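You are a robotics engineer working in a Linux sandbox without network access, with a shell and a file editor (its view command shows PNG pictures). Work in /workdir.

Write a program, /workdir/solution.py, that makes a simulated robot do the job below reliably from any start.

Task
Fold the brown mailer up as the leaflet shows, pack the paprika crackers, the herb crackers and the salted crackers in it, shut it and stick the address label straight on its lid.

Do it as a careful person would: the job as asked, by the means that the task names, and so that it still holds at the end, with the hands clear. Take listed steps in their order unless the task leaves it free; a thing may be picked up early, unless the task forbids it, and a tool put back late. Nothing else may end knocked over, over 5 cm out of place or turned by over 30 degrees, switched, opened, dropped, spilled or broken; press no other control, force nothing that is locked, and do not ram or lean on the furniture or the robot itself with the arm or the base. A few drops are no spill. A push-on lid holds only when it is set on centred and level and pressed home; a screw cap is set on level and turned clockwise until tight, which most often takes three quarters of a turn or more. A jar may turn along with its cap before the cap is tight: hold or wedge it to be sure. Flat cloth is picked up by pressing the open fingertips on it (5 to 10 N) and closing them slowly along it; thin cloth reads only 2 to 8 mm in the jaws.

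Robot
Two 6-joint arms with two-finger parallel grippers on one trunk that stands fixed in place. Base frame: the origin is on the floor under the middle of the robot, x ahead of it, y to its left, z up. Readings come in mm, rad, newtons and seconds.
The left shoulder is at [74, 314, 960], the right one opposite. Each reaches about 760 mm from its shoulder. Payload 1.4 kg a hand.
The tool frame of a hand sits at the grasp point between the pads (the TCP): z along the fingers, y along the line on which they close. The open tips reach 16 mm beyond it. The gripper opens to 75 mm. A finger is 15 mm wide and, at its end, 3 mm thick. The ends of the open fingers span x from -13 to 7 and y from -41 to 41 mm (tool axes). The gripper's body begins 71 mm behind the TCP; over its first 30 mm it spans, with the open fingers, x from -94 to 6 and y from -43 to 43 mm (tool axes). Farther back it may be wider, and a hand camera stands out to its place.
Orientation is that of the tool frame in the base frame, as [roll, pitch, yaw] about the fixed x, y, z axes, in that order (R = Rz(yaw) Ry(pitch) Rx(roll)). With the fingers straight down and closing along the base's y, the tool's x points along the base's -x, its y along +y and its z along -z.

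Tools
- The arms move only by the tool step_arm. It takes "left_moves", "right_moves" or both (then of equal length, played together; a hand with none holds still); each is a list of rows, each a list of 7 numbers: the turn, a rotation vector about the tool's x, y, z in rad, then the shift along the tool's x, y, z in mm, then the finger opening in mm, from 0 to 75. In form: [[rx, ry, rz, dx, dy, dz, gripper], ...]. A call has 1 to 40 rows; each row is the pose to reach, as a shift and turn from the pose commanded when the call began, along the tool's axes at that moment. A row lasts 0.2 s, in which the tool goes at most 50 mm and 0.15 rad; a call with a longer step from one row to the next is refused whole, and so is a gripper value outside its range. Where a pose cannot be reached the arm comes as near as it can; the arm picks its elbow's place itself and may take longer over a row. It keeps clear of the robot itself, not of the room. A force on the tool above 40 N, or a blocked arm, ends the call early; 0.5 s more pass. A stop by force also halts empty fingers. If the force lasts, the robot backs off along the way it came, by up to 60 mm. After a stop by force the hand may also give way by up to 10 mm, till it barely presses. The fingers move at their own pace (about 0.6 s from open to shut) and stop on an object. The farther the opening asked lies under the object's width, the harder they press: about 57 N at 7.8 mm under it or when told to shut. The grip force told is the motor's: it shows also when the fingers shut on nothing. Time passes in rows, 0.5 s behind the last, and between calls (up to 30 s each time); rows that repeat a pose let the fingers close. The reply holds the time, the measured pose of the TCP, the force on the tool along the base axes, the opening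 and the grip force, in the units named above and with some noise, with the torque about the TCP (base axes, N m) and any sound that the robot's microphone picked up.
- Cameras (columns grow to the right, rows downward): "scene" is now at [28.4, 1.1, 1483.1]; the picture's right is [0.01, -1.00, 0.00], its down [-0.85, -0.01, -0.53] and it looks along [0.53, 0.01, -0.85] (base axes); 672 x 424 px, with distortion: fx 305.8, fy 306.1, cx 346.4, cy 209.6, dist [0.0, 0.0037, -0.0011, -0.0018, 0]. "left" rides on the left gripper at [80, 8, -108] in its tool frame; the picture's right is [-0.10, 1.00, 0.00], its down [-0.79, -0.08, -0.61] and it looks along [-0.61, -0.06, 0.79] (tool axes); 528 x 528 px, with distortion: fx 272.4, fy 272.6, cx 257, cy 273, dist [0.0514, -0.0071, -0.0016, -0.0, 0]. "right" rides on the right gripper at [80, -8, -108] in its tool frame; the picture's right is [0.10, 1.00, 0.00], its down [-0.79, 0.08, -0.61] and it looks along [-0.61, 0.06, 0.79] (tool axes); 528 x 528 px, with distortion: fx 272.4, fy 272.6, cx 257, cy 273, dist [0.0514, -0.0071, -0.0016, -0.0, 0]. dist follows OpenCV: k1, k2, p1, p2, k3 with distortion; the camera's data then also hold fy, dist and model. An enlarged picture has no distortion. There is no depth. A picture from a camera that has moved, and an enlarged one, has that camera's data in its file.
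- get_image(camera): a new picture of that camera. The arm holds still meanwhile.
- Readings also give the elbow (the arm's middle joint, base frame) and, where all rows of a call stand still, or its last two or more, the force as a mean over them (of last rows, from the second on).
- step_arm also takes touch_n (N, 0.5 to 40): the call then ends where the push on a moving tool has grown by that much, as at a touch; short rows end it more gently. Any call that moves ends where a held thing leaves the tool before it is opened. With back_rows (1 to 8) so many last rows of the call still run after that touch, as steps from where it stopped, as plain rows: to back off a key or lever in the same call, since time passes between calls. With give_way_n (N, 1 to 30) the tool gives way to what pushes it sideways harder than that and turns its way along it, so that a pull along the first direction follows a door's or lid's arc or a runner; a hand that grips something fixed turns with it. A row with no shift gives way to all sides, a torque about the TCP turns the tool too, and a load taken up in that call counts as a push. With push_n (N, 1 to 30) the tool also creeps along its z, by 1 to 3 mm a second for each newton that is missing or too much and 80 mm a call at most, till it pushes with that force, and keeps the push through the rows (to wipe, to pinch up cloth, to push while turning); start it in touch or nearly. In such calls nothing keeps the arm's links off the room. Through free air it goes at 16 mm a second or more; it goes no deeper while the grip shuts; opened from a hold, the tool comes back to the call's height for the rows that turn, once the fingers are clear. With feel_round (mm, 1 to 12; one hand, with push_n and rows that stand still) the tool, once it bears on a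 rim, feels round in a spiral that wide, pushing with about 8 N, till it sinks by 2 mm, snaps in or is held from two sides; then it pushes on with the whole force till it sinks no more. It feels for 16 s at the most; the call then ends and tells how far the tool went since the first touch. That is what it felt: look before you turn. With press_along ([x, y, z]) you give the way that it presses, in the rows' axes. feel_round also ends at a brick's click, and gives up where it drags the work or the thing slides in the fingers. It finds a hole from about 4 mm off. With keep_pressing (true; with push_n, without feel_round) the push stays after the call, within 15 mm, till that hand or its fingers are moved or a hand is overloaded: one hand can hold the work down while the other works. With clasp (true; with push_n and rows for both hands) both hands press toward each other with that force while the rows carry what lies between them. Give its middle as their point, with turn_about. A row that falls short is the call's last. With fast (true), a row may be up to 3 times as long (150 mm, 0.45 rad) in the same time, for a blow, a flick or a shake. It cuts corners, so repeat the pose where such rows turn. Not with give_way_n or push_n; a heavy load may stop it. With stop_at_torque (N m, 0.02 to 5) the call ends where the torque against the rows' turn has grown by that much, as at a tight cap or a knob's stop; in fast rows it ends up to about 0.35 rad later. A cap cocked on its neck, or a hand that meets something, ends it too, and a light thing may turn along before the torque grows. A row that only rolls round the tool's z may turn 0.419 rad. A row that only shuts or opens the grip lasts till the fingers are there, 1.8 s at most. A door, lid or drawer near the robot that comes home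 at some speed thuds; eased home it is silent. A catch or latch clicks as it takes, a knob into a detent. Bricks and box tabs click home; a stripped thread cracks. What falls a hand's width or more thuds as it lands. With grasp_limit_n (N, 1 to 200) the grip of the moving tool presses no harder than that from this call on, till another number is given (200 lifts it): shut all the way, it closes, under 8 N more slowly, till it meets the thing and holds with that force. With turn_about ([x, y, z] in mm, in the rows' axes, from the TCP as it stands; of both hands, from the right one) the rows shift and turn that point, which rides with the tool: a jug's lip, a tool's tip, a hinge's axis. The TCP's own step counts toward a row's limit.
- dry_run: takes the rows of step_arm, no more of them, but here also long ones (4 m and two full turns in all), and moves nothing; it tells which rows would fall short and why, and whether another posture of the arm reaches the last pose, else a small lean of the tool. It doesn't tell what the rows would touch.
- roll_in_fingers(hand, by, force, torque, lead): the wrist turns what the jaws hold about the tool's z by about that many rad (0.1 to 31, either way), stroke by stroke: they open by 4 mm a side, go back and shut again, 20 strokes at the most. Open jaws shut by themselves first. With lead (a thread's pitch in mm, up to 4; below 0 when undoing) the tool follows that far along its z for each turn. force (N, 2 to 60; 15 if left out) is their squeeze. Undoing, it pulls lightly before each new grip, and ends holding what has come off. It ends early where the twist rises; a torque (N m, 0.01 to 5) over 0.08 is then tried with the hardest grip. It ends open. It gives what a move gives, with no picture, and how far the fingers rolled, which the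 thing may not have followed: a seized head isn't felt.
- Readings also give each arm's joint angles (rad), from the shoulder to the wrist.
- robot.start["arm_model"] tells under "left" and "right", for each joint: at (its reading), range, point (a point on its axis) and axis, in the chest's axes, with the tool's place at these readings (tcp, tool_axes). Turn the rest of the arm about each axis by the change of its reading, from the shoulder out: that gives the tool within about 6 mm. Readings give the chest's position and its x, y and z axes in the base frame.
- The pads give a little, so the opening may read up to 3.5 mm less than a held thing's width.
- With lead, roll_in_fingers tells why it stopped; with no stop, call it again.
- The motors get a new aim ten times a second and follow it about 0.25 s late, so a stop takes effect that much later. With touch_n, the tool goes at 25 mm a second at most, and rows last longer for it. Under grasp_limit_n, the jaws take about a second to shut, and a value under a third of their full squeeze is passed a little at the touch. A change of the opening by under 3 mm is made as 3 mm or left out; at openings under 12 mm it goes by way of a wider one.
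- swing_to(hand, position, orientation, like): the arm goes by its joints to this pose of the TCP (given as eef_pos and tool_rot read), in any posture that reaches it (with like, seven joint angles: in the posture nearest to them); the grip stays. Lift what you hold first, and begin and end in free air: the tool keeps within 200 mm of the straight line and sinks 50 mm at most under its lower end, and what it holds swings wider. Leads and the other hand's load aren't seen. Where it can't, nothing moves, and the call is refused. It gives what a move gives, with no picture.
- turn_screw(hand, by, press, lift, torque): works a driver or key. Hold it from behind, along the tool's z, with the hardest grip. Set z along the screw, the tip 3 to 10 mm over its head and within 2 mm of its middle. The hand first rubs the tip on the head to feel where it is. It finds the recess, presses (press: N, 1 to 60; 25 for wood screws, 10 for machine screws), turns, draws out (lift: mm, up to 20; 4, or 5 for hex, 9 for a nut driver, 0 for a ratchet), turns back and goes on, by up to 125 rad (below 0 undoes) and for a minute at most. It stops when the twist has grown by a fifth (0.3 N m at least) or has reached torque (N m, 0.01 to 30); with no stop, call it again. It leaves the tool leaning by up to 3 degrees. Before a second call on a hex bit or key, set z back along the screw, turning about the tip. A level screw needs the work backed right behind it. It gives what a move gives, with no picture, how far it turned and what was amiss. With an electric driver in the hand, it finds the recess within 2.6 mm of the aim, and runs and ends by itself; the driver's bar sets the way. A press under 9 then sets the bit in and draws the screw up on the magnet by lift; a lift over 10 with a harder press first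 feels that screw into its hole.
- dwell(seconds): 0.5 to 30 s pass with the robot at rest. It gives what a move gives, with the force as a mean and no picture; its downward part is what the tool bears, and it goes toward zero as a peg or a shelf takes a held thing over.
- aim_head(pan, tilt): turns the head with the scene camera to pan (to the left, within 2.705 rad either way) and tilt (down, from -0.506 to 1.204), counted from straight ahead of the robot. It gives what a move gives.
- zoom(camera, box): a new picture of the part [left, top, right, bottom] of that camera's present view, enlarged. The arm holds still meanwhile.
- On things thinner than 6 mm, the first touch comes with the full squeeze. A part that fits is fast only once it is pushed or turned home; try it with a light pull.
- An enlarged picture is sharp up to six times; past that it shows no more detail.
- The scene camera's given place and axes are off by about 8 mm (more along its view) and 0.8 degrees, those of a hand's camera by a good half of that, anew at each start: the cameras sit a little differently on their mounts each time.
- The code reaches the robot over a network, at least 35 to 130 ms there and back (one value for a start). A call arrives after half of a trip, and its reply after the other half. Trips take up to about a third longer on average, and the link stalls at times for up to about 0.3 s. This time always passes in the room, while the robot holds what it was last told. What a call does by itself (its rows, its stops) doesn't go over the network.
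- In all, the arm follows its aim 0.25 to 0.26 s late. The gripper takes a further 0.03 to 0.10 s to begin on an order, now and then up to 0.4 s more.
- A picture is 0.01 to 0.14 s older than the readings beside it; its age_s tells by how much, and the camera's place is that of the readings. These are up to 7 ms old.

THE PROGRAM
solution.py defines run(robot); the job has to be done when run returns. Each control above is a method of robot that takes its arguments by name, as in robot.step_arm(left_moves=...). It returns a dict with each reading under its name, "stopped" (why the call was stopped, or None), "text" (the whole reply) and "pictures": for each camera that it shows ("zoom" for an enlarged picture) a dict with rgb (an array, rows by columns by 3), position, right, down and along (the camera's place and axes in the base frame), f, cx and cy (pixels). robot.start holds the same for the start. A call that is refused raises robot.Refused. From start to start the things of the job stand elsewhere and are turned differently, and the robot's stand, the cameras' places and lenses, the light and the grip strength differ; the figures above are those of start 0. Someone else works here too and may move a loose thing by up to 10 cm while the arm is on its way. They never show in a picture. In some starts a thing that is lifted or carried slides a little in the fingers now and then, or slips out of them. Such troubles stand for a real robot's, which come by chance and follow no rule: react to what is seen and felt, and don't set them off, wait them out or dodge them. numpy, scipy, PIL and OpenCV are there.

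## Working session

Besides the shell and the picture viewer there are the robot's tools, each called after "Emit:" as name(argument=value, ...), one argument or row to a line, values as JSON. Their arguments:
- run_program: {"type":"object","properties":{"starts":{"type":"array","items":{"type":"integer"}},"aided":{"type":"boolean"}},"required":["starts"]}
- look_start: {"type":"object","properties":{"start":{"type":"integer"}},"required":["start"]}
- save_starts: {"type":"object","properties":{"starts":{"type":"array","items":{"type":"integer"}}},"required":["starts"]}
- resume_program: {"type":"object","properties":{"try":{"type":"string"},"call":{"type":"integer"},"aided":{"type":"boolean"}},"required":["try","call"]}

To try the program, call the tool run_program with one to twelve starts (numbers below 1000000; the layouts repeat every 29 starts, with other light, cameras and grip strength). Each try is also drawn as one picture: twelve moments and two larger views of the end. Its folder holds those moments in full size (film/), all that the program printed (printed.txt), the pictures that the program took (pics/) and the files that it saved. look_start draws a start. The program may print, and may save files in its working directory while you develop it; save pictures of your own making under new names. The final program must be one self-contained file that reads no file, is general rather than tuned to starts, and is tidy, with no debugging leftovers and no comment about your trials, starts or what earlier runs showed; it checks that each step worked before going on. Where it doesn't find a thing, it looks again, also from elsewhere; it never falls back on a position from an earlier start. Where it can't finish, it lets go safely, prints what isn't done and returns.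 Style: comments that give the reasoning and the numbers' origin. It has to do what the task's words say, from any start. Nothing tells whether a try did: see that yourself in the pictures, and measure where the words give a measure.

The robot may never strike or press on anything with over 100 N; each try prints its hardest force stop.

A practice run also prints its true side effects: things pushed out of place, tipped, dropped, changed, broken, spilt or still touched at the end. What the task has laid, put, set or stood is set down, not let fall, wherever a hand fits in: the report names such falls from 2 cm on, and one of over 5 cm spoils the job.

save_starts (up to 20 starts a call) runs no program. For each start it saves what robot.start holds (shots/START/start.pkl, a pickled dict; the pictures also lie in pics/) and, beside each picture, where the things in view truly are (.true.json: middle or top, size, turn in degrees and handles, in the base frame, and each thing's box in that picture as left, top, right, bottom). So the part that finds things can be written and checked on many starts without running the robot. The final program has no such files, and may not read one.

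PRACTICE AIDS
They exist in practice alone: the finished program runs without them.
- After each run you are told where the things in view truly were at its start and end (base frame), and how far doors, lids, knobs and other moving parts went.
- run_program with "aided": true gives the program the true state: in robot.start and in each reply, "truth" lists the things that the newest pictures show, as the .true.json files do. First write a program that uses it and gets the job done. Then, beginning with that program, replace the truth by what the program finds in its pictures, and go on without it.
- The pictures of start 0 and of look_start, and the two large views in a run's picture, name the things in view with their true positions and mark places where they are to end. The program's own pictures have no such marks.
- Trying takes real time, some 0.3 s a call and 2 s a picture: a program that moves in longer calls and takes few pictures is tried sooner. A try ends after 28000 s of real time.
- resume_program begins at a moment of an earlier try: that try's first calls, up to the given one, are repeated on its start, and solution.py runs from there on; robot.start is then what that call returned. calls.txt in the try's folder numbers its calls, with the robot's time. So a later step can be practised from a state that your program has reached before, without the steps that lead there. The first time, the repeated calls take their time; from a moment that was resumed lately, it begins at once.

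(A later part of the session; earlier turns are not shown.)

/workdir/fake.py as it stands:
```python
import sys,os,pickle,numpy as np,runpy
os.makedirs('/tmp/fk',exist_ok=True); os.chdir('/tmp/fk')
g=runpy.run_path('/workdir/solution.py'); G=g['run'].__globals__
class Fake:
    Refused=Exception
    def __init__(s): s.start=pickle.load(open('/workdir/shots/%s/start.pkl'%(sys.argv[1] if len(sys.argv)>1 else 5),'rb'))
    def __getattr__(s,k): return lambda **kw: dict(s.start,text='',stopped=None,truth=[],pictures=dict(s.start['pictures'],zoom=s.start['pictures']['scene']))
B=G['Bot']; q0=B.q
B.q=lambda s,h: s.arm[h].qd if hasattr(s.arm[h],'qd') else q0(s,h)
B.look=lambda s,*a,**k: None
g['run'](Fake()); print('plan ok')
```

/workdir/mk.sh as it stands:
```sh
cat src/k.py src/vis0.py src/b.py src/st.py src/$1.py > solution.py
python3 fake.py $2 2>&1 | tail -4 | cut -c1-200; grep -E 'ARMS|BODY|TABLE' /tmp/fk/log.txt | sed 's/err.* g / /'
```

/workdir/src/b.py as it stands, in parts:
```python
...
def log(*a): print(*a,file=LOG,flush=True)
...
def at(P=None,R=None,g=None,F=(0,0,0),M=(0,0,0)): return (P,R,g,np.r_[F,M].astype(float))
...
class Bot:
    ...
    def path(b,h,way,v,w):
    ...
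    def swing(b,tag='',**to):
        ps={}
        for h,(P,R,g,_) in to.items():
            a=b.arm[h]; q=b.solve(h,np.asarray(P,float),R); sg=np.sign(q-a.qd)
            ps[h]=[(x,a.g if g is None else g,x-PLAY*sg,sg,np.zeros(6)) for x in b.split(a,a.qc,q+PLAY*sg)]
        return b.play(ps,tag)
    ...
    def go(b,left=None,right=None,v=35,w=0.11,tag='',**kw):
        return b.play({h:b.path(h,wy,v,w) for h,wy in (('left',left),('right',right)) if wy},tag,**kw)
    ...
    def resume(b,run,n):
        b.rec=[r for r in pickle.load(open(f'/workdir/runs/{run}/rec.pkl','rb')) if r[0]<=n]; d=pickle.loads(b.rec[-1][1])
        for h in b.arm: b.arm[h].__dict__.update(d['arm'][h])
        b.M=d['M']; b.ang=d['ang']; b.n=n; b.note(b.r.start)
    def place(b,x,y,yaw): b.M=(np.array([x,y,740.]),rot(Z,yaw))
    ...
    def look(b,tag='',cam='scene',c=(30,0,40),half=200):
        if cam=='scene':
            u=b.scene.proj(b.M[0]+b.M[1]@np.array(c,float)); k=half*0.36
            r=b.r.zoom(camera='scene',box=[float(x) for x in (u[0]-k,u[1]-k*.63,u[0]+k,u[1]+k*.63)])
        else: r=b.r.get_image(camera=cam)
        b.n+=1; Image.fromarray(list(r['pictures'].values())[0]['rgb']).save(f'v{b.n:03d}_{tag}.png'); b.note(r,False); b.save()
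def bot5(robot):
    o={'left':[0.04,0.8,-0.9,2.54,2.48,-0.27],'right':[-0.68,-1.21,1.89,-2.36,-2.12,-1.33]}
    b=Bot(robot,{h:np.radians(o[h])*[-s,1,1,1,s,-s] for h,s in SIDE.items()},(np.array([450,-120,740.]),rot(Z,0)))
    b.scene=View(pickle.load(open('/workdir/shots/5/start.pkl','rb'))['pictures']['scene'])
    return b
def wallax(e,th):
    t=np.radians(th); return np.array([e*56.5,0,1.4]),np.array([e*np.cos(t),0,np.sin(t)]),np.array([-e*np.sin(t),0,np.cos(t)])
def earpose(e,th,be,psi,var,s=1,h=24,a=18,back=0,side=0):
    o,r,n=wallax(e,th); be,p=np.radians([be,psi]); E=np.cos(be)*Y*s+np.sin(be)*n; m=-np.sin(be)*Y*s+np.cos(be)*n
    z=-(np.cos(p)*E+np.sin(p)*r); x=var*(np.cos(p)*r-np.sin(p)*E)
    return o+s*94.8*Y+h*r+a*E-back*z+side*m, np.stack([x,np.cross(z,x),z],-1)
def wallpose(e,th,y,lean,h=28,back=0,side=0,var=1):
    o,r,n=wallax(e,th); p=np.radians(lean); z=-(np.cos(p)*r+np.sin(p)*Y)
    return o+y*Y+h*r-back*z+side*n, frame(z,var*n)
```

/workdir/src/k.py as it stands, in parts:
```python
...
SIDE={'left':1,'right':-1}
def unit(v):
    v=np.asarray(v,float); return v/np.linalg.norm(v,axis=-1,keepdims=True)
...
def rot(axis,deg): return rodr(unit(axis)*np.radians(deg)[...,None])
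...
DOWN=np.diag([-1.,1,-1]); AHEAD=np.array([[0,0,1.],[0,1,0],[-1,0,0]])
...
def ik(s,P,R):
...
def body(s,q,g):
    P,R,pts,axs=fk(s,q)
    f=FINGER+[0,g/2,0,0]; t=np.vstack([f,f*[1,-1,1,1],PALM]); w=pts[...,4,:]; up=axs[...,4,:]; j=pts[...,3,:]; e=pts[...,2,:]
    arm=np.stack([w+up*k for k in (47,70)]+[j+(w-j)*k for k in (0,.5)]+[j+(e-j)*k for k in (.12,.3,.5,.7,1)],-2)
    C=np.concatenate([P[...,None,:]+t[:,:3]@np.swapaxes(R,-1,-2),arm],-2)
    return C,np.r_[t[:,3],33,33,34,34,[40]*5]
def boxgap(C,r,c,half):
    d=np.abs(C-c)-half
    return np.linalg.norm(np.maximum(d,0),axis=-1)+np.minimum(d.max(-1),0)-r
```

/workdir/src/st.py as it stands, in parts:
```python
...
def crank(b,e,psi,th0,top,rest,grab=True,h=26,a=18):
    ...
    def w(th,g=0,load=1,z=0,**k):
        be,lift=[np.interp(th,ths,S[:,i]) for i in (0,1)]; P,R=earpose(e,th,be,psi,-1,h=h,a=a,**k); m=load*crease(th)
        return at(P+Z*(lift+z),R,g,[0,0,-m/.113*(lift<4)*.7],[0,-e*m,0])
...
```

View /workdir/pics/a.png

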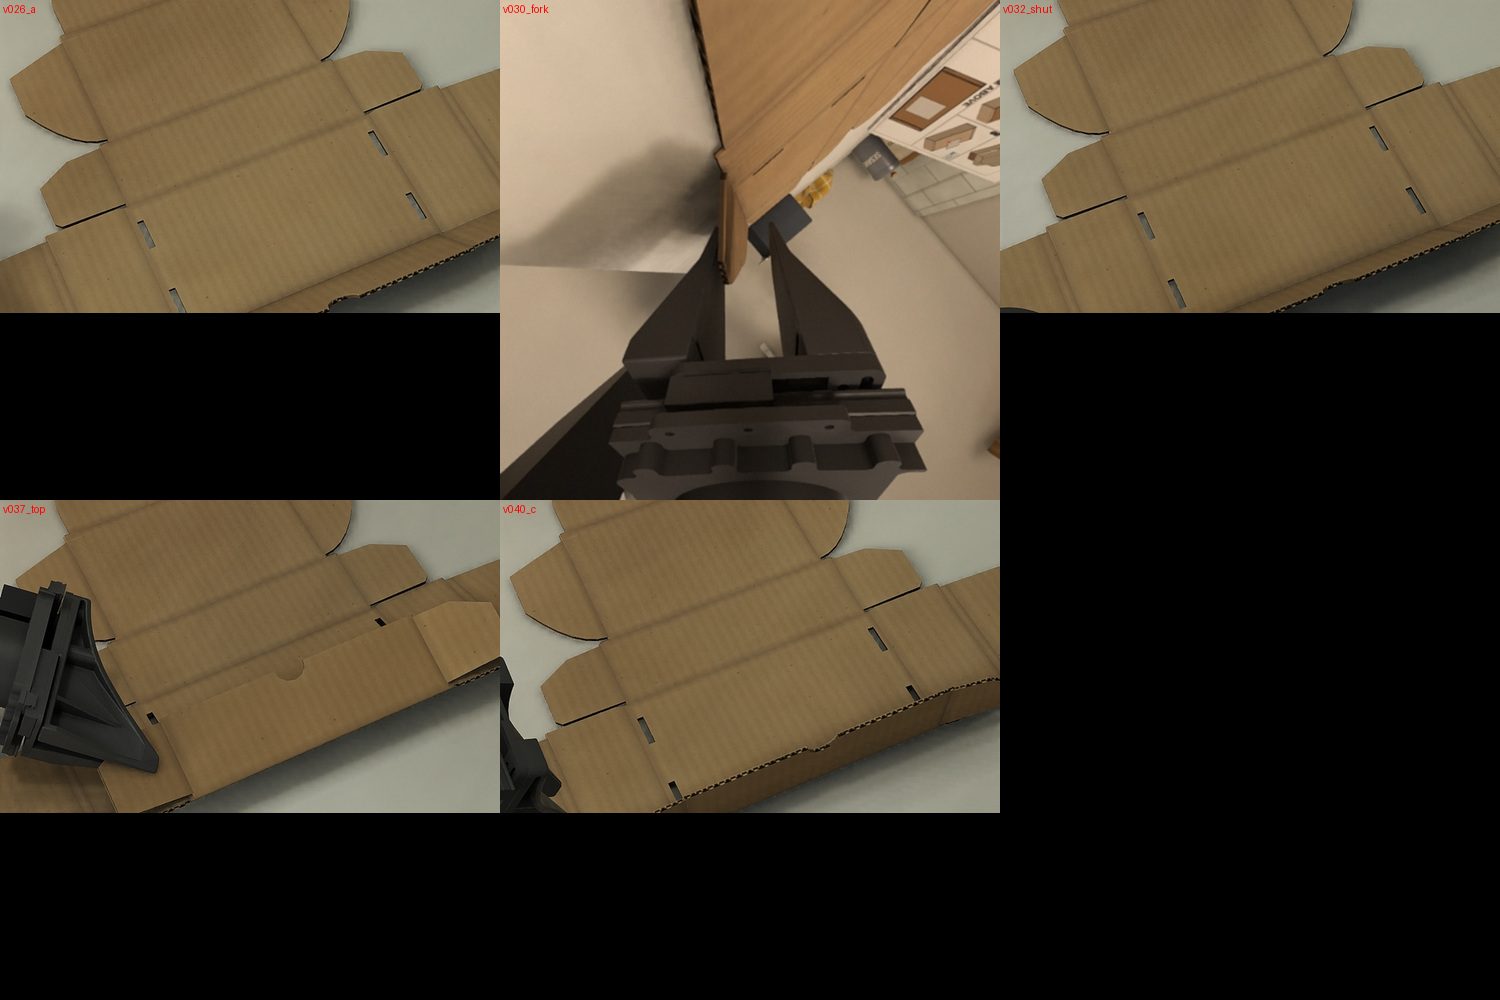

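```bash
cd /workdir; cat > s5.py <<'E'
import sys; sys.path.insert(0,'src')
from k import *
src=open('src/b.py').read(); exec(src[src.index('def wallax'):])
TH=[50,60,75,90,105,120,135,150]
for var in (1,-1):
  print('var',var,wallpose(-1,90,0,-30,var=var)[1][:,0])
  for cx,cy in ((380,-50),(370,0),(450,-120),(410,-100),(470,120),(420,120),(430,40)):
    res=[]
    for yaw in range(-40,41,10):
      for lean in range(-60,-9,10):
        PR=[wallpose(-1,t,-30,lean,h=22,var=var) for t in TH]; Rz=rot(Z,yaw); P=np.array([p for p,_ in PR])@Rz.T+[cx,cy,740]; R=Rz@np.array([r for _,r in PR])
        q,sl=ik(-1,P,R); C,r=body(-1,q,3)
        low=np.where(np.linalg.norm(C-P[...,None,:],axis=-1)>35,C[...,2]-r-743,99).min(-1); bd=boxgap(C,r,[0,0,500],[162,400,360]).min(-1)
        res.append((int(min(np.degrees(sl).min(),low.min(),bd.min())),yaw,lean))
    print(cx,cy,*sorted(res,key=lambda r:-min(r[0],12)+abs(r[1])/20)[:5])
E
python3 s5.py
```

```text
var 1 [-0.   0.9  0.5]
380 -50 (-12, 0, -20) (-12, -10, -30) (-13, 0, -30) (-16, -10, -20) (-17, 10, -30)
370 0 (-11, 0, -20) (-12, 0, -30) (-16, 10, -30) (-20, -10, -30) (-22, 0, -40)
450 -120 (-11, -20, -20) (-12, -20, -30) (-14, -10, -30) (-22, -20, -40) (-22, -30, -40)
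410 -100 (-9, -10, -20) (-12, -10, -30) (-13, -20, -30) (-15, 0, -30) (-19, -10, -10)
470 120 (-30, -10, -40) (-33, 0, -50) (-39, -20, -30) (-44, -10, -50) (-45, 0, -60)
420 120 (-22, 0, -40) (-30, -10, -30) (-32, 10, -50) (-34, 0, -50) (-35, -10, -40)
430 40 (-20, -10, -30) (-22, 0, -40) (-22, -10, -40) (-25, -10, -20) (-34, 0, -50)
var -1 [ 0.  -0.9 -0.5]
380 -50 (13, -30, -20) (10, -40, -10) (9, -40, -30) (8, -40, -20) (7, -20, -30)
370 0 (6, -20, -20) (6, -30, -20) (4, -30, -10) (3, -10, -30) (0, 0, -50)
450 -120 (9, -40, -30) (8, -40, -20) (5, -30, -40) (5, -30, -30) (5, -40, -40)
410 -100 (13, -40, -20) (9, -30, -30) (9, -40, -30) (5, -20, -40) (5, -30, -40)
470 120 (9, -40, -30) (5, -30, -40) (5, -40, -40) (0, -20, -50) (0, -30, -50)
420 120 (9, -30, -30) (9, -40, -30) (8, -40, -20) (5, -20, -40) (5, -30, -40)
430 40 (13, -40, -20) (9, -30, -30) (9, -40, -30) (5, -20, -40) (5, -30, -40)
```

```bash
cd /workdir; cat > src/box.py <<'E'
def _rect(x0,x1,y0,y1): return [(x0,y0),(x1,y0),(x1,y1),(x0,y1)]
PANELS={'base':(None,None,None,_rect(-56.5,56.5,-98.2,98.2)),
 'fw':('base',(-56.5,0),(-1,0),[(-56.5,95.5),(-114,95.5),(-114,10.5),(-108.6,9),(-104.9,5.2),(-103.5,0),(-104.9,-5.2),(-108.6,-9),(-114,-10.5),(-114,-95.5),(-56.5,-95.5)]),
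 'bw':('base',(56.5,0),(1,0),_rect(56.5,114.5,-95.5,95.5)),
 'l':('bw',(114.5,0),(1,0),_rect(114.5,223.7,-87.7,87.7)),
 'tf':('l',(223.7,0),(1,0),[(223.7,-82.2),(254.5,-82.2),(262.5,-80.6),(269.3,-76),(273.9,-69.2),(275.5,-61),(275.5,61),(273.9,69.2),(269.3,76),(262.5,80.6),(254.5,82.2),(223.7,82.2)])}
for _n,_s in (('l',1),('r',-1)):
    _m=lambda pts,e=1:[(e*x,_s*y) for x,y in pts][::e*_s]
    for _w,_e in (('f',-1),('b',1)):
        PANELS[_n+_w+'e']=(_w+'w',(0,_s*94.8),(0,_s),_m([(59.3,94.8),(112,94.8),(110.3,123.4),(96.3,147.7),(62.8,147.7),(59.3,144.5)],_e))
    PANELS[_n+'ow']=('base',(0,_s*98.2),(0,_s),_m(_rect(-58,58,98.2,156.3)))
    PANELS[_n+'wt']=(_n+'ow',(0,_s*156.3),(0,_s),_m(_rect(-54,54,156.3,163)))
    PANELS[_n+'iw']=(_n+'wt',(0,_s*163),(0,_s),_m([(-53.5,163),(53.5,163),(50.8,219.6),(40.5,219.6),(38.5,222.5),(20,222.5),(18,219.6),(-18,219.6),(-20,222.5),(-38.5,222.5),(-40.5,219.6),(-50.8,219.6)]))
    PANELS[_n+'lw']=('l',(0,_s*86),(0,_s),_m([(117,86),(217.2,86),(200.3,136.1),(163.5,136.1),(147.8,126.4),(131.3,113.3),(123.5,105),(117,96)]))
def fold(ang):
    """panel -> (R, t) taking flat mid-plane points (x, y, 0) to the mailer frame"""
    T={'base':(np.eye(3),1.4*Z)}
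    for k,(par,h,d,_) in PANELS.items():
        if par:
            R0,t0=T[par]; h=np.array([*h,0.]); R=rot([d[1],-d[0],0],ang.get(k,0.)); T[k]=(R0@R,t0+R0@(h-R@h))
    return T
def _cloud(poly,step=7):
    poly=np.array(poly); P=[np.linspace(a,b,int(np.linalg.norm(b-a)/step)+1,endpoint=False) for a,b in zip(poly,np.roll(poly,-1,0))]
    lo,hi=poly.min(0),poly.max(0); c=poly.astype(np.float32)
    P.append(np.array([(x,y) for x in np.arange(lo[0]+7,hi[0]-3,14) for y in np.arange(lo[1]+7,hi[1]-3,14) if cv2.pointPolygonTest(c,(x,y),False)>0]).reshape(-1,2))
    P=np.vstack(P); return np.c_[P,0*P[:,0]]
CLOUD={k:_cloud(v[3]) for k,v in PANELS.items()}
def cloud(ang,skip=()):
    return np.vstack([CLOUD[k]@R.T+t for k,(R,t) in fold(ang).items() if k not in skip])
def handgap(P,R,g,pts):
    """distance (roughly) from points to the hand whose finger tips' middle is at P"""
    L=((pts-P[...,None,:])@R).astype(np.float32); x,y,z=L[...,0],np.abs(L[...,1]),L[...,2]; t=y-g/2; mx=lambda *a: np.max(np.broadcast_arrays(*a),0)
    low=mx(-t,z,-46-z,x-7,(-x-6)*.746+z*.665,(t-3)*.98+z*.2)
    high=mx(-t,z+46,-87-z,x-7,-x-95,(-x-47)*.5+(z+46)*.867,t-25,(t-13)*.9+(z+46)*.43)
    rail=mx(x-7,-x-95,y-46,z+87,-104-z); motor=mx(np.hypot(x+44,y)-30,z+104,-215-z)
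    cam=mx(np.abs(x-80)-15,y-22,np.abs(z+124)-16); stem=mx(x-70,-x-15,y-9,np.abs(z+136)-8)
    return np.min([low,high,rail,motor,cam,stem],0).min(-1)
E
cat > s6.py <<'E'
import sys; sys.path.insert(0,'src')
from k import *
import itertools
exec(open('src/box.py').read())
# orientation = yaw . tilt . roll ; tail direction az (0 = +X), tilt from vertical, spin about the tool
def ori(az,tilt,spin): return rot(Z,az)@rot(Y,tilt)@rot(Z,spin-az)@DOWN
def plan(s,tips,clouds,g,C,yaw,G,pref=None,show=True):
    R=ori(G[:,0],G[:,1],G[:,2]); Rz=rot(Z,yaw); cost=[]; cl=[]
    for P,pts in zip(tips,clouds):
        P=P(R) if callable(P) else np.tile(P,(len(G),1)); q,sl=ik(s,P@Rz.T+[*C,740],Rz@R); ok=sl>.1; c=np.full(len(G),-50.)
        B,r=body(s,q[ok],g); low=np.where(np.linalg.norm(B-B[:,:1],axis=-1)>35,B[...,2]-r-743,99).min(-1); bd=boxgap(B,r,[0,0,500],[162,400,360]).min(-1)
        c[ok]=np.minimum(np.minimum(low,bd),handgap(P[ok],R[ok],g,pts)); cl.append(c); cost.append(np.maximum(0,12-c)**2+(0 if pref is None else pref))
    A=np.degrees(np.arccos(np.clip((R.reshape(-1,9)@R.reshape(-1,9).T-1)/2,-1,1))); T=A**2/100+A/10; tot=cost[0]; back=[]
    for c in cost[1:]: t=tot[:,None]+T; back.append(t.argmin(0)); tot=t.min(0)+c
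    i=[tot.argmin()]
    for k in back[::-1]: i.append(k[i[-1]])
    i=i[::-1]; print(C,yaw,int(tot.min()),*['%d/%d/%d:%d'%(*G[j],c[j]) for j,c in zip(i,cl)])
if __name__=='__main__':
  G=np.array([(a,t,sp) for t in (0,15,30,45,60) for a in (range(-180,180,30) if t else [0]) for sp in range(-180,180,20)],float)
  for ear,e in (('lbe',1),('lfe',-1)):
    print(ear); tips=[];cls=[]
    for be in (-20,0,30,60,90,120,145):
        ang=dict(fw=82,bw=82,lbe=79*(e<0),rbe=79,rfe=79); ang[ear]=be; R,t=fold(ang)[ear]
        tips.append(R@[e*(56.5+22),94.8+42,-5]+t); cls.append(cloud(ang,skip=(ear,'base','low','lwt','liw','row','rwt','riw')))
    for C,yaw in (((430,-120),0),((430,0),0),((430,120),0),((380,-50),0),((430,120),25),((430,-120),-20)): plan(1,tips,cls,0,C,yaw,G)
E
time python3 s6.py
```

```text
lbe
(430, -120) 0 0 120/45/-120:12 120/45/-120:21 120/45/-120:28 120/45/-120:28 120/45/-120:21 120/45/-120:13 120/45/-120:14
(430, 0) 0 0 120/45/-120:12 120/45/-120:21 120/45/-120:28 120/45/-120:28 120/45/-120:21 120/45/-120:13 120/45/-120:14
(430, 120) 0 0 150/30/100:12 150/30/100:21 150/30/100:22 150/30/100:24 150/30/100:23 150/30/100:16 150/30/100:13
(380, -50) 0 0 120/45/-120:12 120/45/-120:21 120/45/-120:28 120/45/-120:28 120/45/-120:21 120/45/-120:13 120/45/-120:14
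(430, 120) 25 0 120/45/-120:12 120/45/-120:21 120/45/-120:28 120/45/-120:28 120/45/-120:21 120/45/-120:13 120/45/-120:14
(430, -120) -20 0 120/45/-120:12 120/45/-120:21 120/45/-120:28 120/45/-120:28 120/45/-120:21 120/45/-120:13 120/45/-120:14
lfe
(430, -120) 0 0 -180/15/0:26 -180/15/0:30 -180/15/0:26 -180/15/0:19 -180/15/0:12 -180/15/0:19 -180/15/0:16
(430, 0) 0 0 -180/15/0:26 -180/15/0:30 -180/15/0:26 -180/15/0:19 -180/15/0:12 -180/15/0:19 -180/15/0:16
(430, 120) 0 0 -180/15/0:26 -180/15/0:30 -180/15/0:26 -180/15/0:19 -180/15/0:12 -180/15/0:19 -180/15/0:16
(380, -50) 0 0 -180/15/0:15 -180/15/0:29 -180/15/0:26 -180/15/0:19 -180/15/0:12 -180/15/0:19 -180/15/0:16
(430, 120) 25 0 -180/15/0:26 -180/15/0:30 -180/15/0:26 -180/15/0:19 -180/15/0:12 -180/15/0:19 -180/15/0:16
(430, -120) -20 0 -180/15/0:26 -180/15/0:30 -180/15/0:26 -180/15/0:19 -180/15/0:12 -180/15/0:19 -180/15/0:16
real	0m7.956s
user	0m8.037s
sys	0m1.155s
```

```bash
cd /workdir; python3 - <<'E'
s=open('s6.py').read()
s=s.replace("tips.append(R@[e*(56.5+22),94.8+42,-5]+t); cls.append(cloud(ang,skip=(ear,'base','low','lwt','liw','row','rwt','riw')))","tips.append(R@[e*(56.5+22),94.8+40,-5]+t); cls.append(np.vstack([cloud(ang,skip=(ear,'base','low','lwt','liw','row','rwt','riw')),(CLOUD[ear]+[0,0,10])@R.T+t]))").replace('(-20,0,30','(0,30').replace('range(-180,180,30) if','range(-180,180,20) if').replace('(0,15,30,45,60)','(0,20,35,45,55)')
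open('s6.py','w').write(s)
E
time python3 s6.py
```

```text
lbe
(430, -120) 0 56 80/55/0:7 80/55/0:9 100/55/20:10 100/55/20:9 120/55/20:11 140/55/20:11
(430, 0) 0 56 80/55/0:7 80/55/0:9 100/55/20:10 100/55/20:9 120/55/20:11 140/55/20:11
(430, 120) 0 67 80/35/0:7 80/45/-20:8 120/55/-20:9 120/55/-20:12 140/55/0:11 140/55/0:11
(380, -50) 0 40 60/55/-80:9 100/55/-60:10 120/55/-40:11 120/55/-40:11 120/55/-60:11 120/55/-60:9
(430, 120) 25 40 60/55/-80:9 100/55/-60:10 120/55/-40:11 120/55/-40:11 120/55/-60:11 120/55/-60:9
(430, -120) -20 125 100/55/-80:2 100/55/-60:10 120/55/-40:11 120/55/-40:11 120/55/-60:11 120/55/-60:9
lfe
(430, -120) 0 10 120/55/-80:11 120/55/-80:11 120/55/-80:11 100/55/-80:11 100/55/-80:10 100/55/-80:11
(430, 0) 0 10 120/55/-80:11 120/55/-80:11 120/55/-80:11 100/55/-80:11 100/55/-80:10 100/55/-80:11
(430, 120) 0 10 120/55/-80:11 120/55/-80:11 120/55/-80:11 100/55/-80:11 100/55/-80:10 100/55/-80:11
(380, -50) 0 10 120/55/-80:11 120/55/-80:11 120/55/-80:11 100/55/-80:11 100/55/-80:10 100/55/-80:11
(430, 120) 25 28 120/35/-100:9 80/45/-120:11 80/55/-120:11 80/55/-120:12 80/55/-120:11 80/55/-100:10
(430, -120) -20 10 120/55/-80:11 120/55/-80:11 120/55/-80:11 100/55/-80:11 100/55/-80:10 100/55/-80:11
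real	0m10.607s
user	0m10.362s
sys	0m1.366s
```

```bash
cd /workdir; cat > s7.py <<'E'
import sys; sys.path.insert(0,'src')
from k import *
import itertools
exec(open('src/box.py').read()); src=open('src/b.py').read(); exec(src[src.index('def wallax'):])
for H,roll in ((70,0),(70,10),(100,0),(50,10)):
  sl_=np.degrees(np.arcsin(H/332)); o=np.array([-56.5,0,1.4]); Rb=rot(X,roll)@rot(Y,sl_); pts=(cloud(dict(fw=80))-o)@Rb.T+o+[0,0,H+(roll>0)*15]
  ear=Rb@(np.array([56.5+26,94.8+20,1.4])-o)+o+[0,0,H+(roll>0)*15]
  for C,yaw in (((430,-120),10),((380,-50),10),((450,120),30)):
    res=[]
    for th,be,psi,g,dz in itertools.product((-10,0,10,20,30),(0,10,20,30),(30,40),(40,56),(-6,0,6)):
        P,R=earpose(1,th,be,psi,-1,h=26,a=20); P=ear+dz*Z; Rz=rot(Z,yaw)
        Ps=P+np.array([0,20,40,60])[:,None]*unit([-R[0,2],-R[1,2],0])
        q,sl=ik(1,Ps@Rz.T+[*C,740],Rz@R); B,r=body(1,q,g); low=(B[...,2]-r-740).min()
        c=handgap(Ps,R,g,pts).min(); res.append((int(min(c,low,np.degrees(sl.min()))),th,be,psi,g,dz))
    print(H,roll,int(ear[2]),C,yaw,*sorted(res,key=lambda r:-r[0])[:4])
E
time python3 s7.py
```

```text
70 0 42 (430, -120) 10 (7, 30, 20, 30, 56, -6) (7, 30, 20, 30, 56, 0) (7, 30, 30, 30, 56, -6) (4, 30, 20, 30, 40, -6)
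70 0 42 (380, -50) 10 (9, 20, 20, 30, 56, 0) (9, 20, 30, 30, 56, -6) (8, 30, 10, 30, 56, 0) (7, 20, 20, 30, 56, -6)
70 0 42 (450, 120) 30 (9, 20, 30, 30, 56, -6) (7, 30, 20, 30, 56, -6) (7, 30, 20, 30, 56, 0) (7, 30, 30, 30, 56, -6)
70 10 77 (430, -120) 10 (8, 30, 20, 30, 56, 0) (7, 30, 30, 30, 56, -6) (7, 30, 30, 30, 56, 0) (6, 30, 20, 30, 56, -6)
70 10 77 (380, -50) 10 (9, 20, 30, 30, 56, -6) (9, 20, 30, 30, 56, 0) (8, 30, 20, 30, 56, 0) (7, 20, 20, 30, 56, 0)
70 10 77 (450, 120) 30 (9, 20, 30, 30, 56, -6) (9, 20, 30, 30, 56, 0) (8, 30, 20, 30, 56, 0) (7, 30, 30, 30, 56, -6)
100 0 59 (430, -120) 10 (6, 30, 30, 30, 56, -6) (5, 30, 20, 30, 56, -6) (5, 30, 20, 30, 56, 0) (2, 20, 30, 30, 56, -6)
100 0 59 (380, -50) 10 (8, 20, 20, 30, 56, -6) (8, 20, 20, 30, 56, 0) (8, 20, 30, 30, 56, -6) (6, 30, 10, 30, 56, 0)
100 0 59 (450, 120) 30 (8, 20, 30, 30, 56, -6) (6, 30, 30, 30, 56, -6) (5, 20, 20, 30, 40, -6) (5, 20, 20, 30, 56, -6)
50 10 65 (430, -120) 10 (9, 30, 20, 30, 56, 0) (8, 30, 30, 30, 56, 0) (7, 30, 30, 30, 56, -6) (6, 30, 20, 30, 56, -6)
50 10 65 (380, -50) 10 (10, 20, 30, 30, 56, 0) (9, 20, 30, 30, 56, -6) (9, 30, 20, 30, 56, 0) (8, 20, 20, 30, 56, 6)
50 10 65 (450, 120) 30 (10, 20, 30, 30, 56, 0) (9, 20, 30, 30, 56, -6) (9, 30, 20, 30, 56, 0) (8, 30, 30, 30, 56, 0)
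real	0m8.730s
user	0m8.347s
sys	0m0.095s
```

```bash
cd /workdir; cat > mk.sh <<'E'
cat src/k.py src/box.py src/vis0.py src/b.py src/st.py src/$1.py > solution.py
python3 fake.py $2 2>&1 | tail -4 | cut -c1-200; grep -E 'ARMS|BODY|TABLE' /tmp/fk/log.txt | sed 's/err.* g / /' 
E
cat >> src/st.py <<'E'
def ori(az,tilt,spin): return rot(Z,az)@rot(Y,tilt)@rot(Z,spin-az)@DOWN
def moved(w,R,o,t=0): return (o+R@(w[0]-o)+t,R@w[1],*w[2:])
def holdpose(h,th,g=0,y=45,lean=30,hh=24,F=(0,0,0),M=(0,0,0),**k):
    s=SIDE[h]; return at(*wallpose(-1,th,s*y,s*lean,h=hh,var=s,**k),g,F,M)
def take_wall(b,h,th=80,**k):
    b.swing(**{h:holdpose(h,th,36,back=85,**k)}); b.go(**{h:[holdpose(h,th,36,back=45,**k)]}); b.go(**{h:[holdpose(h,th,36,**k)]+[holdpose(h,th,0,**k)]*5},v=12,tag='take wall')
def drop_wall(b,h,th=80,**k):
    b.go(**{h:[holdpose(h,th,30,**k)]*3+[holdpose(h,th,30,back=90,**k)]},v=25,tag='drop wall')
def back_wall(b,psi=30):
    o=wallax(-1,0)[0]; ep=lambda a,th,g,**k: moved(at(*earpose(1,th,15,psi,-1,h=26,a=18,**k),g),rot(Y,-a),o)
    b.go(right=[holdpose('right',80-6-20)],tag='pitch')
    b.swing(left=moved(ep(20,5,40,back=70),np.eye(3),o,Z*40)); b.go(left=[ep(20,5,40,back=60)]); b.go(left=[ep(20,5,40)],v=12,tag='fork'); b.look('fork',cam='left')
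    b.go(left=[ep(20,5,0)]*5,tag='shut')
    b.go(left=[ep(a,45-2*a,0) for a in (15,10,5,0)],right=[holdpose('right',80-a*1.3) for a in (15,10,5,0)],tag='down')
    drop_wall(b,'right'); b.swing(right=at([-100,-330,200],rot(Y,-20)@DOWN))
    b.look('a'); crank(b,1,psi,45,152,80,grab=False)
E
cat > src/e8.py <<'E'
def run(robot):
    b=bot5(robot); b.edge=280; b.resume('030_start5',40); b.place(439,-119,11)
    take_wall(b,'right'); b.place(425,-120,20); b.go(right=[holdpose('right',80)],v=15,tag='moved')
    back_wall(b)
    b.look('c')
E
bash mk.sh e8; grep plan -A1 /tmp/fk/log.txt
```

```text
plan ok
plan 103.28301585870922 [[  5.   5.   5.   5.   0.   0.  -5.  -5.  -5.  -5. -10. -10.]
 [  0.   0.   0.   0.   8.   8.   0.   0.   0.   0.   0.   0.]]
```

```bash
cd /workdir && cat src/k.py src/box.py
```

```text
import numpy as np
import cv2
from scipy.spatial.transform import Rotation
np.set_printoptions(precision=1,suppress=True,linewidth=170)
X,Y,Z=np.eye(3)
SIDE={'left':1,'right':-1}
def unit(v):
    v=np.asarray(v,float); return v/np.linalg.norm(v,axis=-1,keepdims=True)
def rodr(v):
    v=np.asarray(v,float); return Rotation.from_rotvec(v.reshape(-1,3)).as_matrix().reshape(v.shape[:-1]+(3,3))
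def logr(R):
    return Rotation.from_matrix(R.reshape(-1,3,3)).as_rotvec().reshape(R.shape[:-1])
def rot(axis,deg): return rodr(unit(axis)*np.radians(deg)[...,None])
def mv(R,v): return (R@np.asarray(v,float)[...,None])[...,0]
def frame(z,y):
    z,y=np.broadcast_arrays(unit(z),y); x=unit(np.cross(y,z)); return np.stack([x,np.cross(z,x),z],-1)
DOWN=np.diag([-1.,1,-1]); AHEAD=np.array([[0,0,1.],[0,1,0],[-1,0,0]])
UPPER,FORE,WRIST,HAND=264.,np.array([245.,0,60]),74.,np.array([44,0,166.3+16])
LOW=np.array([-2.5,-1.54,-1.535,-1.536,-1.536,-2.06]); HIGH=np.array([2.5,2.06,1.48,1.536,1.536,2.06])
def fk(s,q):
    """q: yaw, shoulder, elbow, wrist pitch, wrist yaw, roll; returns finger tip, R, joint points, joint axes"""
    q=np.asarray(q,float); R0=rodr(Z*q[...,:1]); p0=np.array([60,300.*s,960])+0*R0[...,0]; p1=p0+20*R0[...,0]
    R1=R0@rodr(Y*q[...,1:2]); p2=p1+UPPER*R1[...,2]
    R2=R1@rodr(Y*q[...,2:3]); p3=p2+R2@FORE
    R3=R2@rodr(Y*q[...,3:4]); p4=p3+WRIST*R3[...,0]
    R=R3@rodr(Z*q[...,4:5])@rodr(X*q[...,5:6])@AHEAD
    return p4+R@HAND,R,np.stack([p0,p1,p2,p3,p4,p4],-2),np.stack([R0[...,2],R0[...,1],R0[...,1],R0[...,1],R3[...,2],R[...,2]],-2)
def ik(s,P,R):
    W=P-R@HAND-[60,300.*s,960]; R=np.broadcast_to(R,W.shape+(3,)); yaw=np.arctan2(W[...,1],W[...,0])
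    L=rodr(-Z*yaw[...,None])@R; z=L[...,2]
    pitch=(np.arctan2(-z[...,2],z[...,0])+1.8)%(2*np.pi)-1.8; wy=np.arcsin(np.clip(z[...,1],-1,1))
    T=rodr(-Z*wy[...,None])@rodr(-Y*pitch[...,None])@L; roll=np.arctan2(T[...,2,1],T[...,1,1])
    u=np.hypot(W[...,0],W[...,1])-20-WRIST*np.cos(pitch); v=W[...,2]+WRIST*np.sin(pitch)
    d=np.hypot(u,v); f=np.linalg.norm(FORE); c=(d*d-UPPER**2-f*f)/(2*UPPER*f); bend=np.arccos(np.clip(c,-1,1))
    sh=np.arctan2(u,v)-np.arctan2(f*np.sin(bend),UPPER+f*np.cos(bend)); el=bend-np.arctan2(FORE[0],FORE[2])
    q=np.stack([yaw,sh,el,pitch-sh-el,wy,roll],-1)
    return q,np.minimum(np.minimum(q-LOW,HIGH-q).min(-1),np.minimum(bend-.3,(.98-c)*5))
def to_robot(s,q): return np.array([-s*q[0],q[1],0,q[2]+np.pi/2,q[3],np.pi/2+s*q[4],-s*q[5]])
def from_robot(s,a): return np.array([-s*a[0],a[1],a[3]-np.pi/2,a[4],s*(a[5]-np.pi/2),-s*a[6]])
def _line(a,b,n): return list(np.linspace(a,b,n))
# x, y beyond the pad's face, z from the tip, radius
FINGER=np.array(_line((7,0,16,0),(7,0,-55,0),6)+[(-6,0,16,0),(-25,0,-8,0),(-47,0,-30,0),(-68,0,-48,0),(-94,0,-57,0)]
  +[(7,3,16,0),(-6,3,16,0),(7,4.5,1,0),(-15,4.5,4,0),(7,6.5,-14,0),(-30,6.5,-14,0),(7,15,-35,0),(-52,15,-35,0)]+_line((7,25,-55,0),(-94,25,-57,0),5))-[0,0,16,0]
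PALM=np.array([(x,y,-79,9) for x in (-86,-65,-44,-23,-2) for y in (-37,-12,12,37)]+[(-44,0,z,30) for z in (-110,-135,-160,-185)]
  +[(x,0,-120,8) for x in (0,20,40,60)]+[(80,0,-112,14)],float)-[0,0,16,0]
def body(s,q,g):
    P,R,pts,axs=fk(s,q)
    f=FINGER+[0,g/2,0,0]; t=np.vstack([f,f*[1,-1,1,1],PALM]); w=pts[...,4,:]; up=axs[...,4,:]; j=pts[...,3,:]; e=pts[...,2,:]
    arm=np.stack([w+up*k for k in (47,70)]+[j+(w-j)*k for k in (0,.5)]+[j+(e-j)*k for k in (.12,.3,.5,.7,1)],-2)
    C=np.concatenate([P[...,None,:]+t[:,:3]@np.swapaxes(R,-1,-2),arm],-2)
    return C,np.r_[t[:,3],33,33,34,34,[40]*5]
def boxgap(C,r,c,half):
    d=np.abs(C-c)-half
    return np.linalg.norm(np.maximum(d,0),axis=-1)+np.minimum(d.max(-1),0)-r
def _rect(x0,x1,y0,y1): return [(x0,y0),(x1,y0),(x1,y1),(x0,y1)]
PANELS={'base':(None,None,None,_rect(-56.5,56.5,-98.2,98.2)),
 'fw':('base',(-56.5,0),(-1,0),[(-56.5,95.5),(-114,95.5),(-114,10.5),(-108.6,9),(-104.9,5.2),(-103.5,0),(-104.9,-5.2),(-108.6,-9),(-114,-10.5),(-114,-95.5),(-56.5,-95.5)]),
 'bw':('base',(56.5,0),(1,0),_rect(56.5,114.5,-95.5,95.5)),
 'l':('bw',(114.5,0),(1,0),_rect(114.5,223.7,-87.7,87.7)),
 'tf':('l',(223.7,0),(1,0),[(223.7,-82.2),(254.5,-82.2),(262.5,-80.6),(269.3,-76),(273.9,-69.2),(275.5,-61),(275.5,61),(273.9,69.2),(269.3,76),(262.5,80.6),(254.5,82.2),(223.7,82.2)])}
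for _n,_s in (('l',1),('r',-1)):
    _m=lambda pts,e=1:[(e*x,_s*y) for x,y in pts][::e*_s]
    for _w,_e in (('f',-1),('b',1)):
        PANELS[_n+_w+'e']=(_w+'w',(0,_s*94.8),(0,_s),_m([(59.3,94.8),(112,94.8),(110.3,123.4),(96.3,147.7),(62.8,147.7),(59.3,144.5)],_e))
    PANELS[_n+'ow']=('base',(0,_s*98.2),(0,_s),_m(_rect(-58,58,98.2,156.3)))
    PANELS[_n+'wt']=(_n+'ow',(0,_s*156.3),(0,_s),_m(_rect(-54,54,156.3,163)))
    PANELS[_n+'iw']=(_n+'wt',(0,_s*163),(0,_s),_m([(-53.5,163),(53.5,163),(50.8,219.6),(40.5,219.6),(38.5,222.5),(20,222.5),(18,219.6),(-18,219.6),(-20,222.5),(-38.5,222.5),(-40.5,219.6),(-50.8,219.6)]))
    PANELS[_n+'lw']=('l',(0,_s*86),(0,_s),_m([(117,86),(217.2,86),(200.3,136.1),(163.5,136.1),(147.8,126.4),(131.3,113.3),(123.5,105),(117,96)]))
def fold(ang):
    """panel -> (R, t) taking flat mid-plane points (x, y, 0) to the mailer frame"""
    T={'base':(np.eye(3),1.4*Z)}
    for k,(par,h,d,_) in PANELS.items():
        if par:
            R0,t0=T[par]; h=np.array([*h,0.]); R=rot([d[1],-d[0],0],ang.get(k,0.)); T[k]=(R0@R,t0+R0@(h-R@h))
    return T
def _cloud(poly,step=7):
    poly=np.array(poly); P=[np.linspace(a,b,int(np.linalg.norm(b-a)/step)+1,endpoint=False) for a,b in zip(poly,np.roll(poly,-1,0))]
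    lo,hi=poly.min(0),poly.max(0); c=poly.astype(np.float32)
    P.append(np.array([(x,y) for x in np.arange(lo[0]+7,hi[0]-3,14) for y in np.arange(lo[1]+7,hi[1]-3,14) if cv2.pointPolygonTest(c,(x,y),False)>0]).reshape(-1,2))
    P=np.vstack(P); return np.c_[P,0*P[:,0]]
CLOUD={k:_cloud(v[3]) for k,v in PANELS.items()}
def cloud(ang,skip=()):
    return np.vstack([CLOUD[k]@R.T+t for k,(R,t) in fold(ang).items() if k not in skip])
def handgap(P,R,g,pts):
    """distance (roughly) from points to the hand whose finger tips' middle is at P"""
    L=((pts-P[...,None,:])@R).astype(np.float32); x,y,z=L[...,0],np.abs(L[...,1]),L[...,2]; t=y-g/2; mx=lambda *a: np.max(np.broadcast_arrays(*a),0)
    low=mx(-t,z,-46-z,x-7,(-x-6)*.746+z*.665,(t-3)*.98+z*.2)
    high=mx(-t,z+46,-87-z,x-7,-x-95,(-x-47)*.5+(z+46)*.867,t-25,(t-13)*.9+(z+46)*.43)
    rail=mx(x-7,-x-95,y-46,z+87,-104-z); motor=mx(np.hypot(x+44,y)-30,z+104,-215-z)
    cam=mx(np.abs(x-80)-15,y-22,np.abs(z+124)-16); stem=mx(x-70,-x-15,y-9,np.abs(z+136)-8)
    return np.min([low,high,rail,motor,cam,stem],0).min(-1)
```

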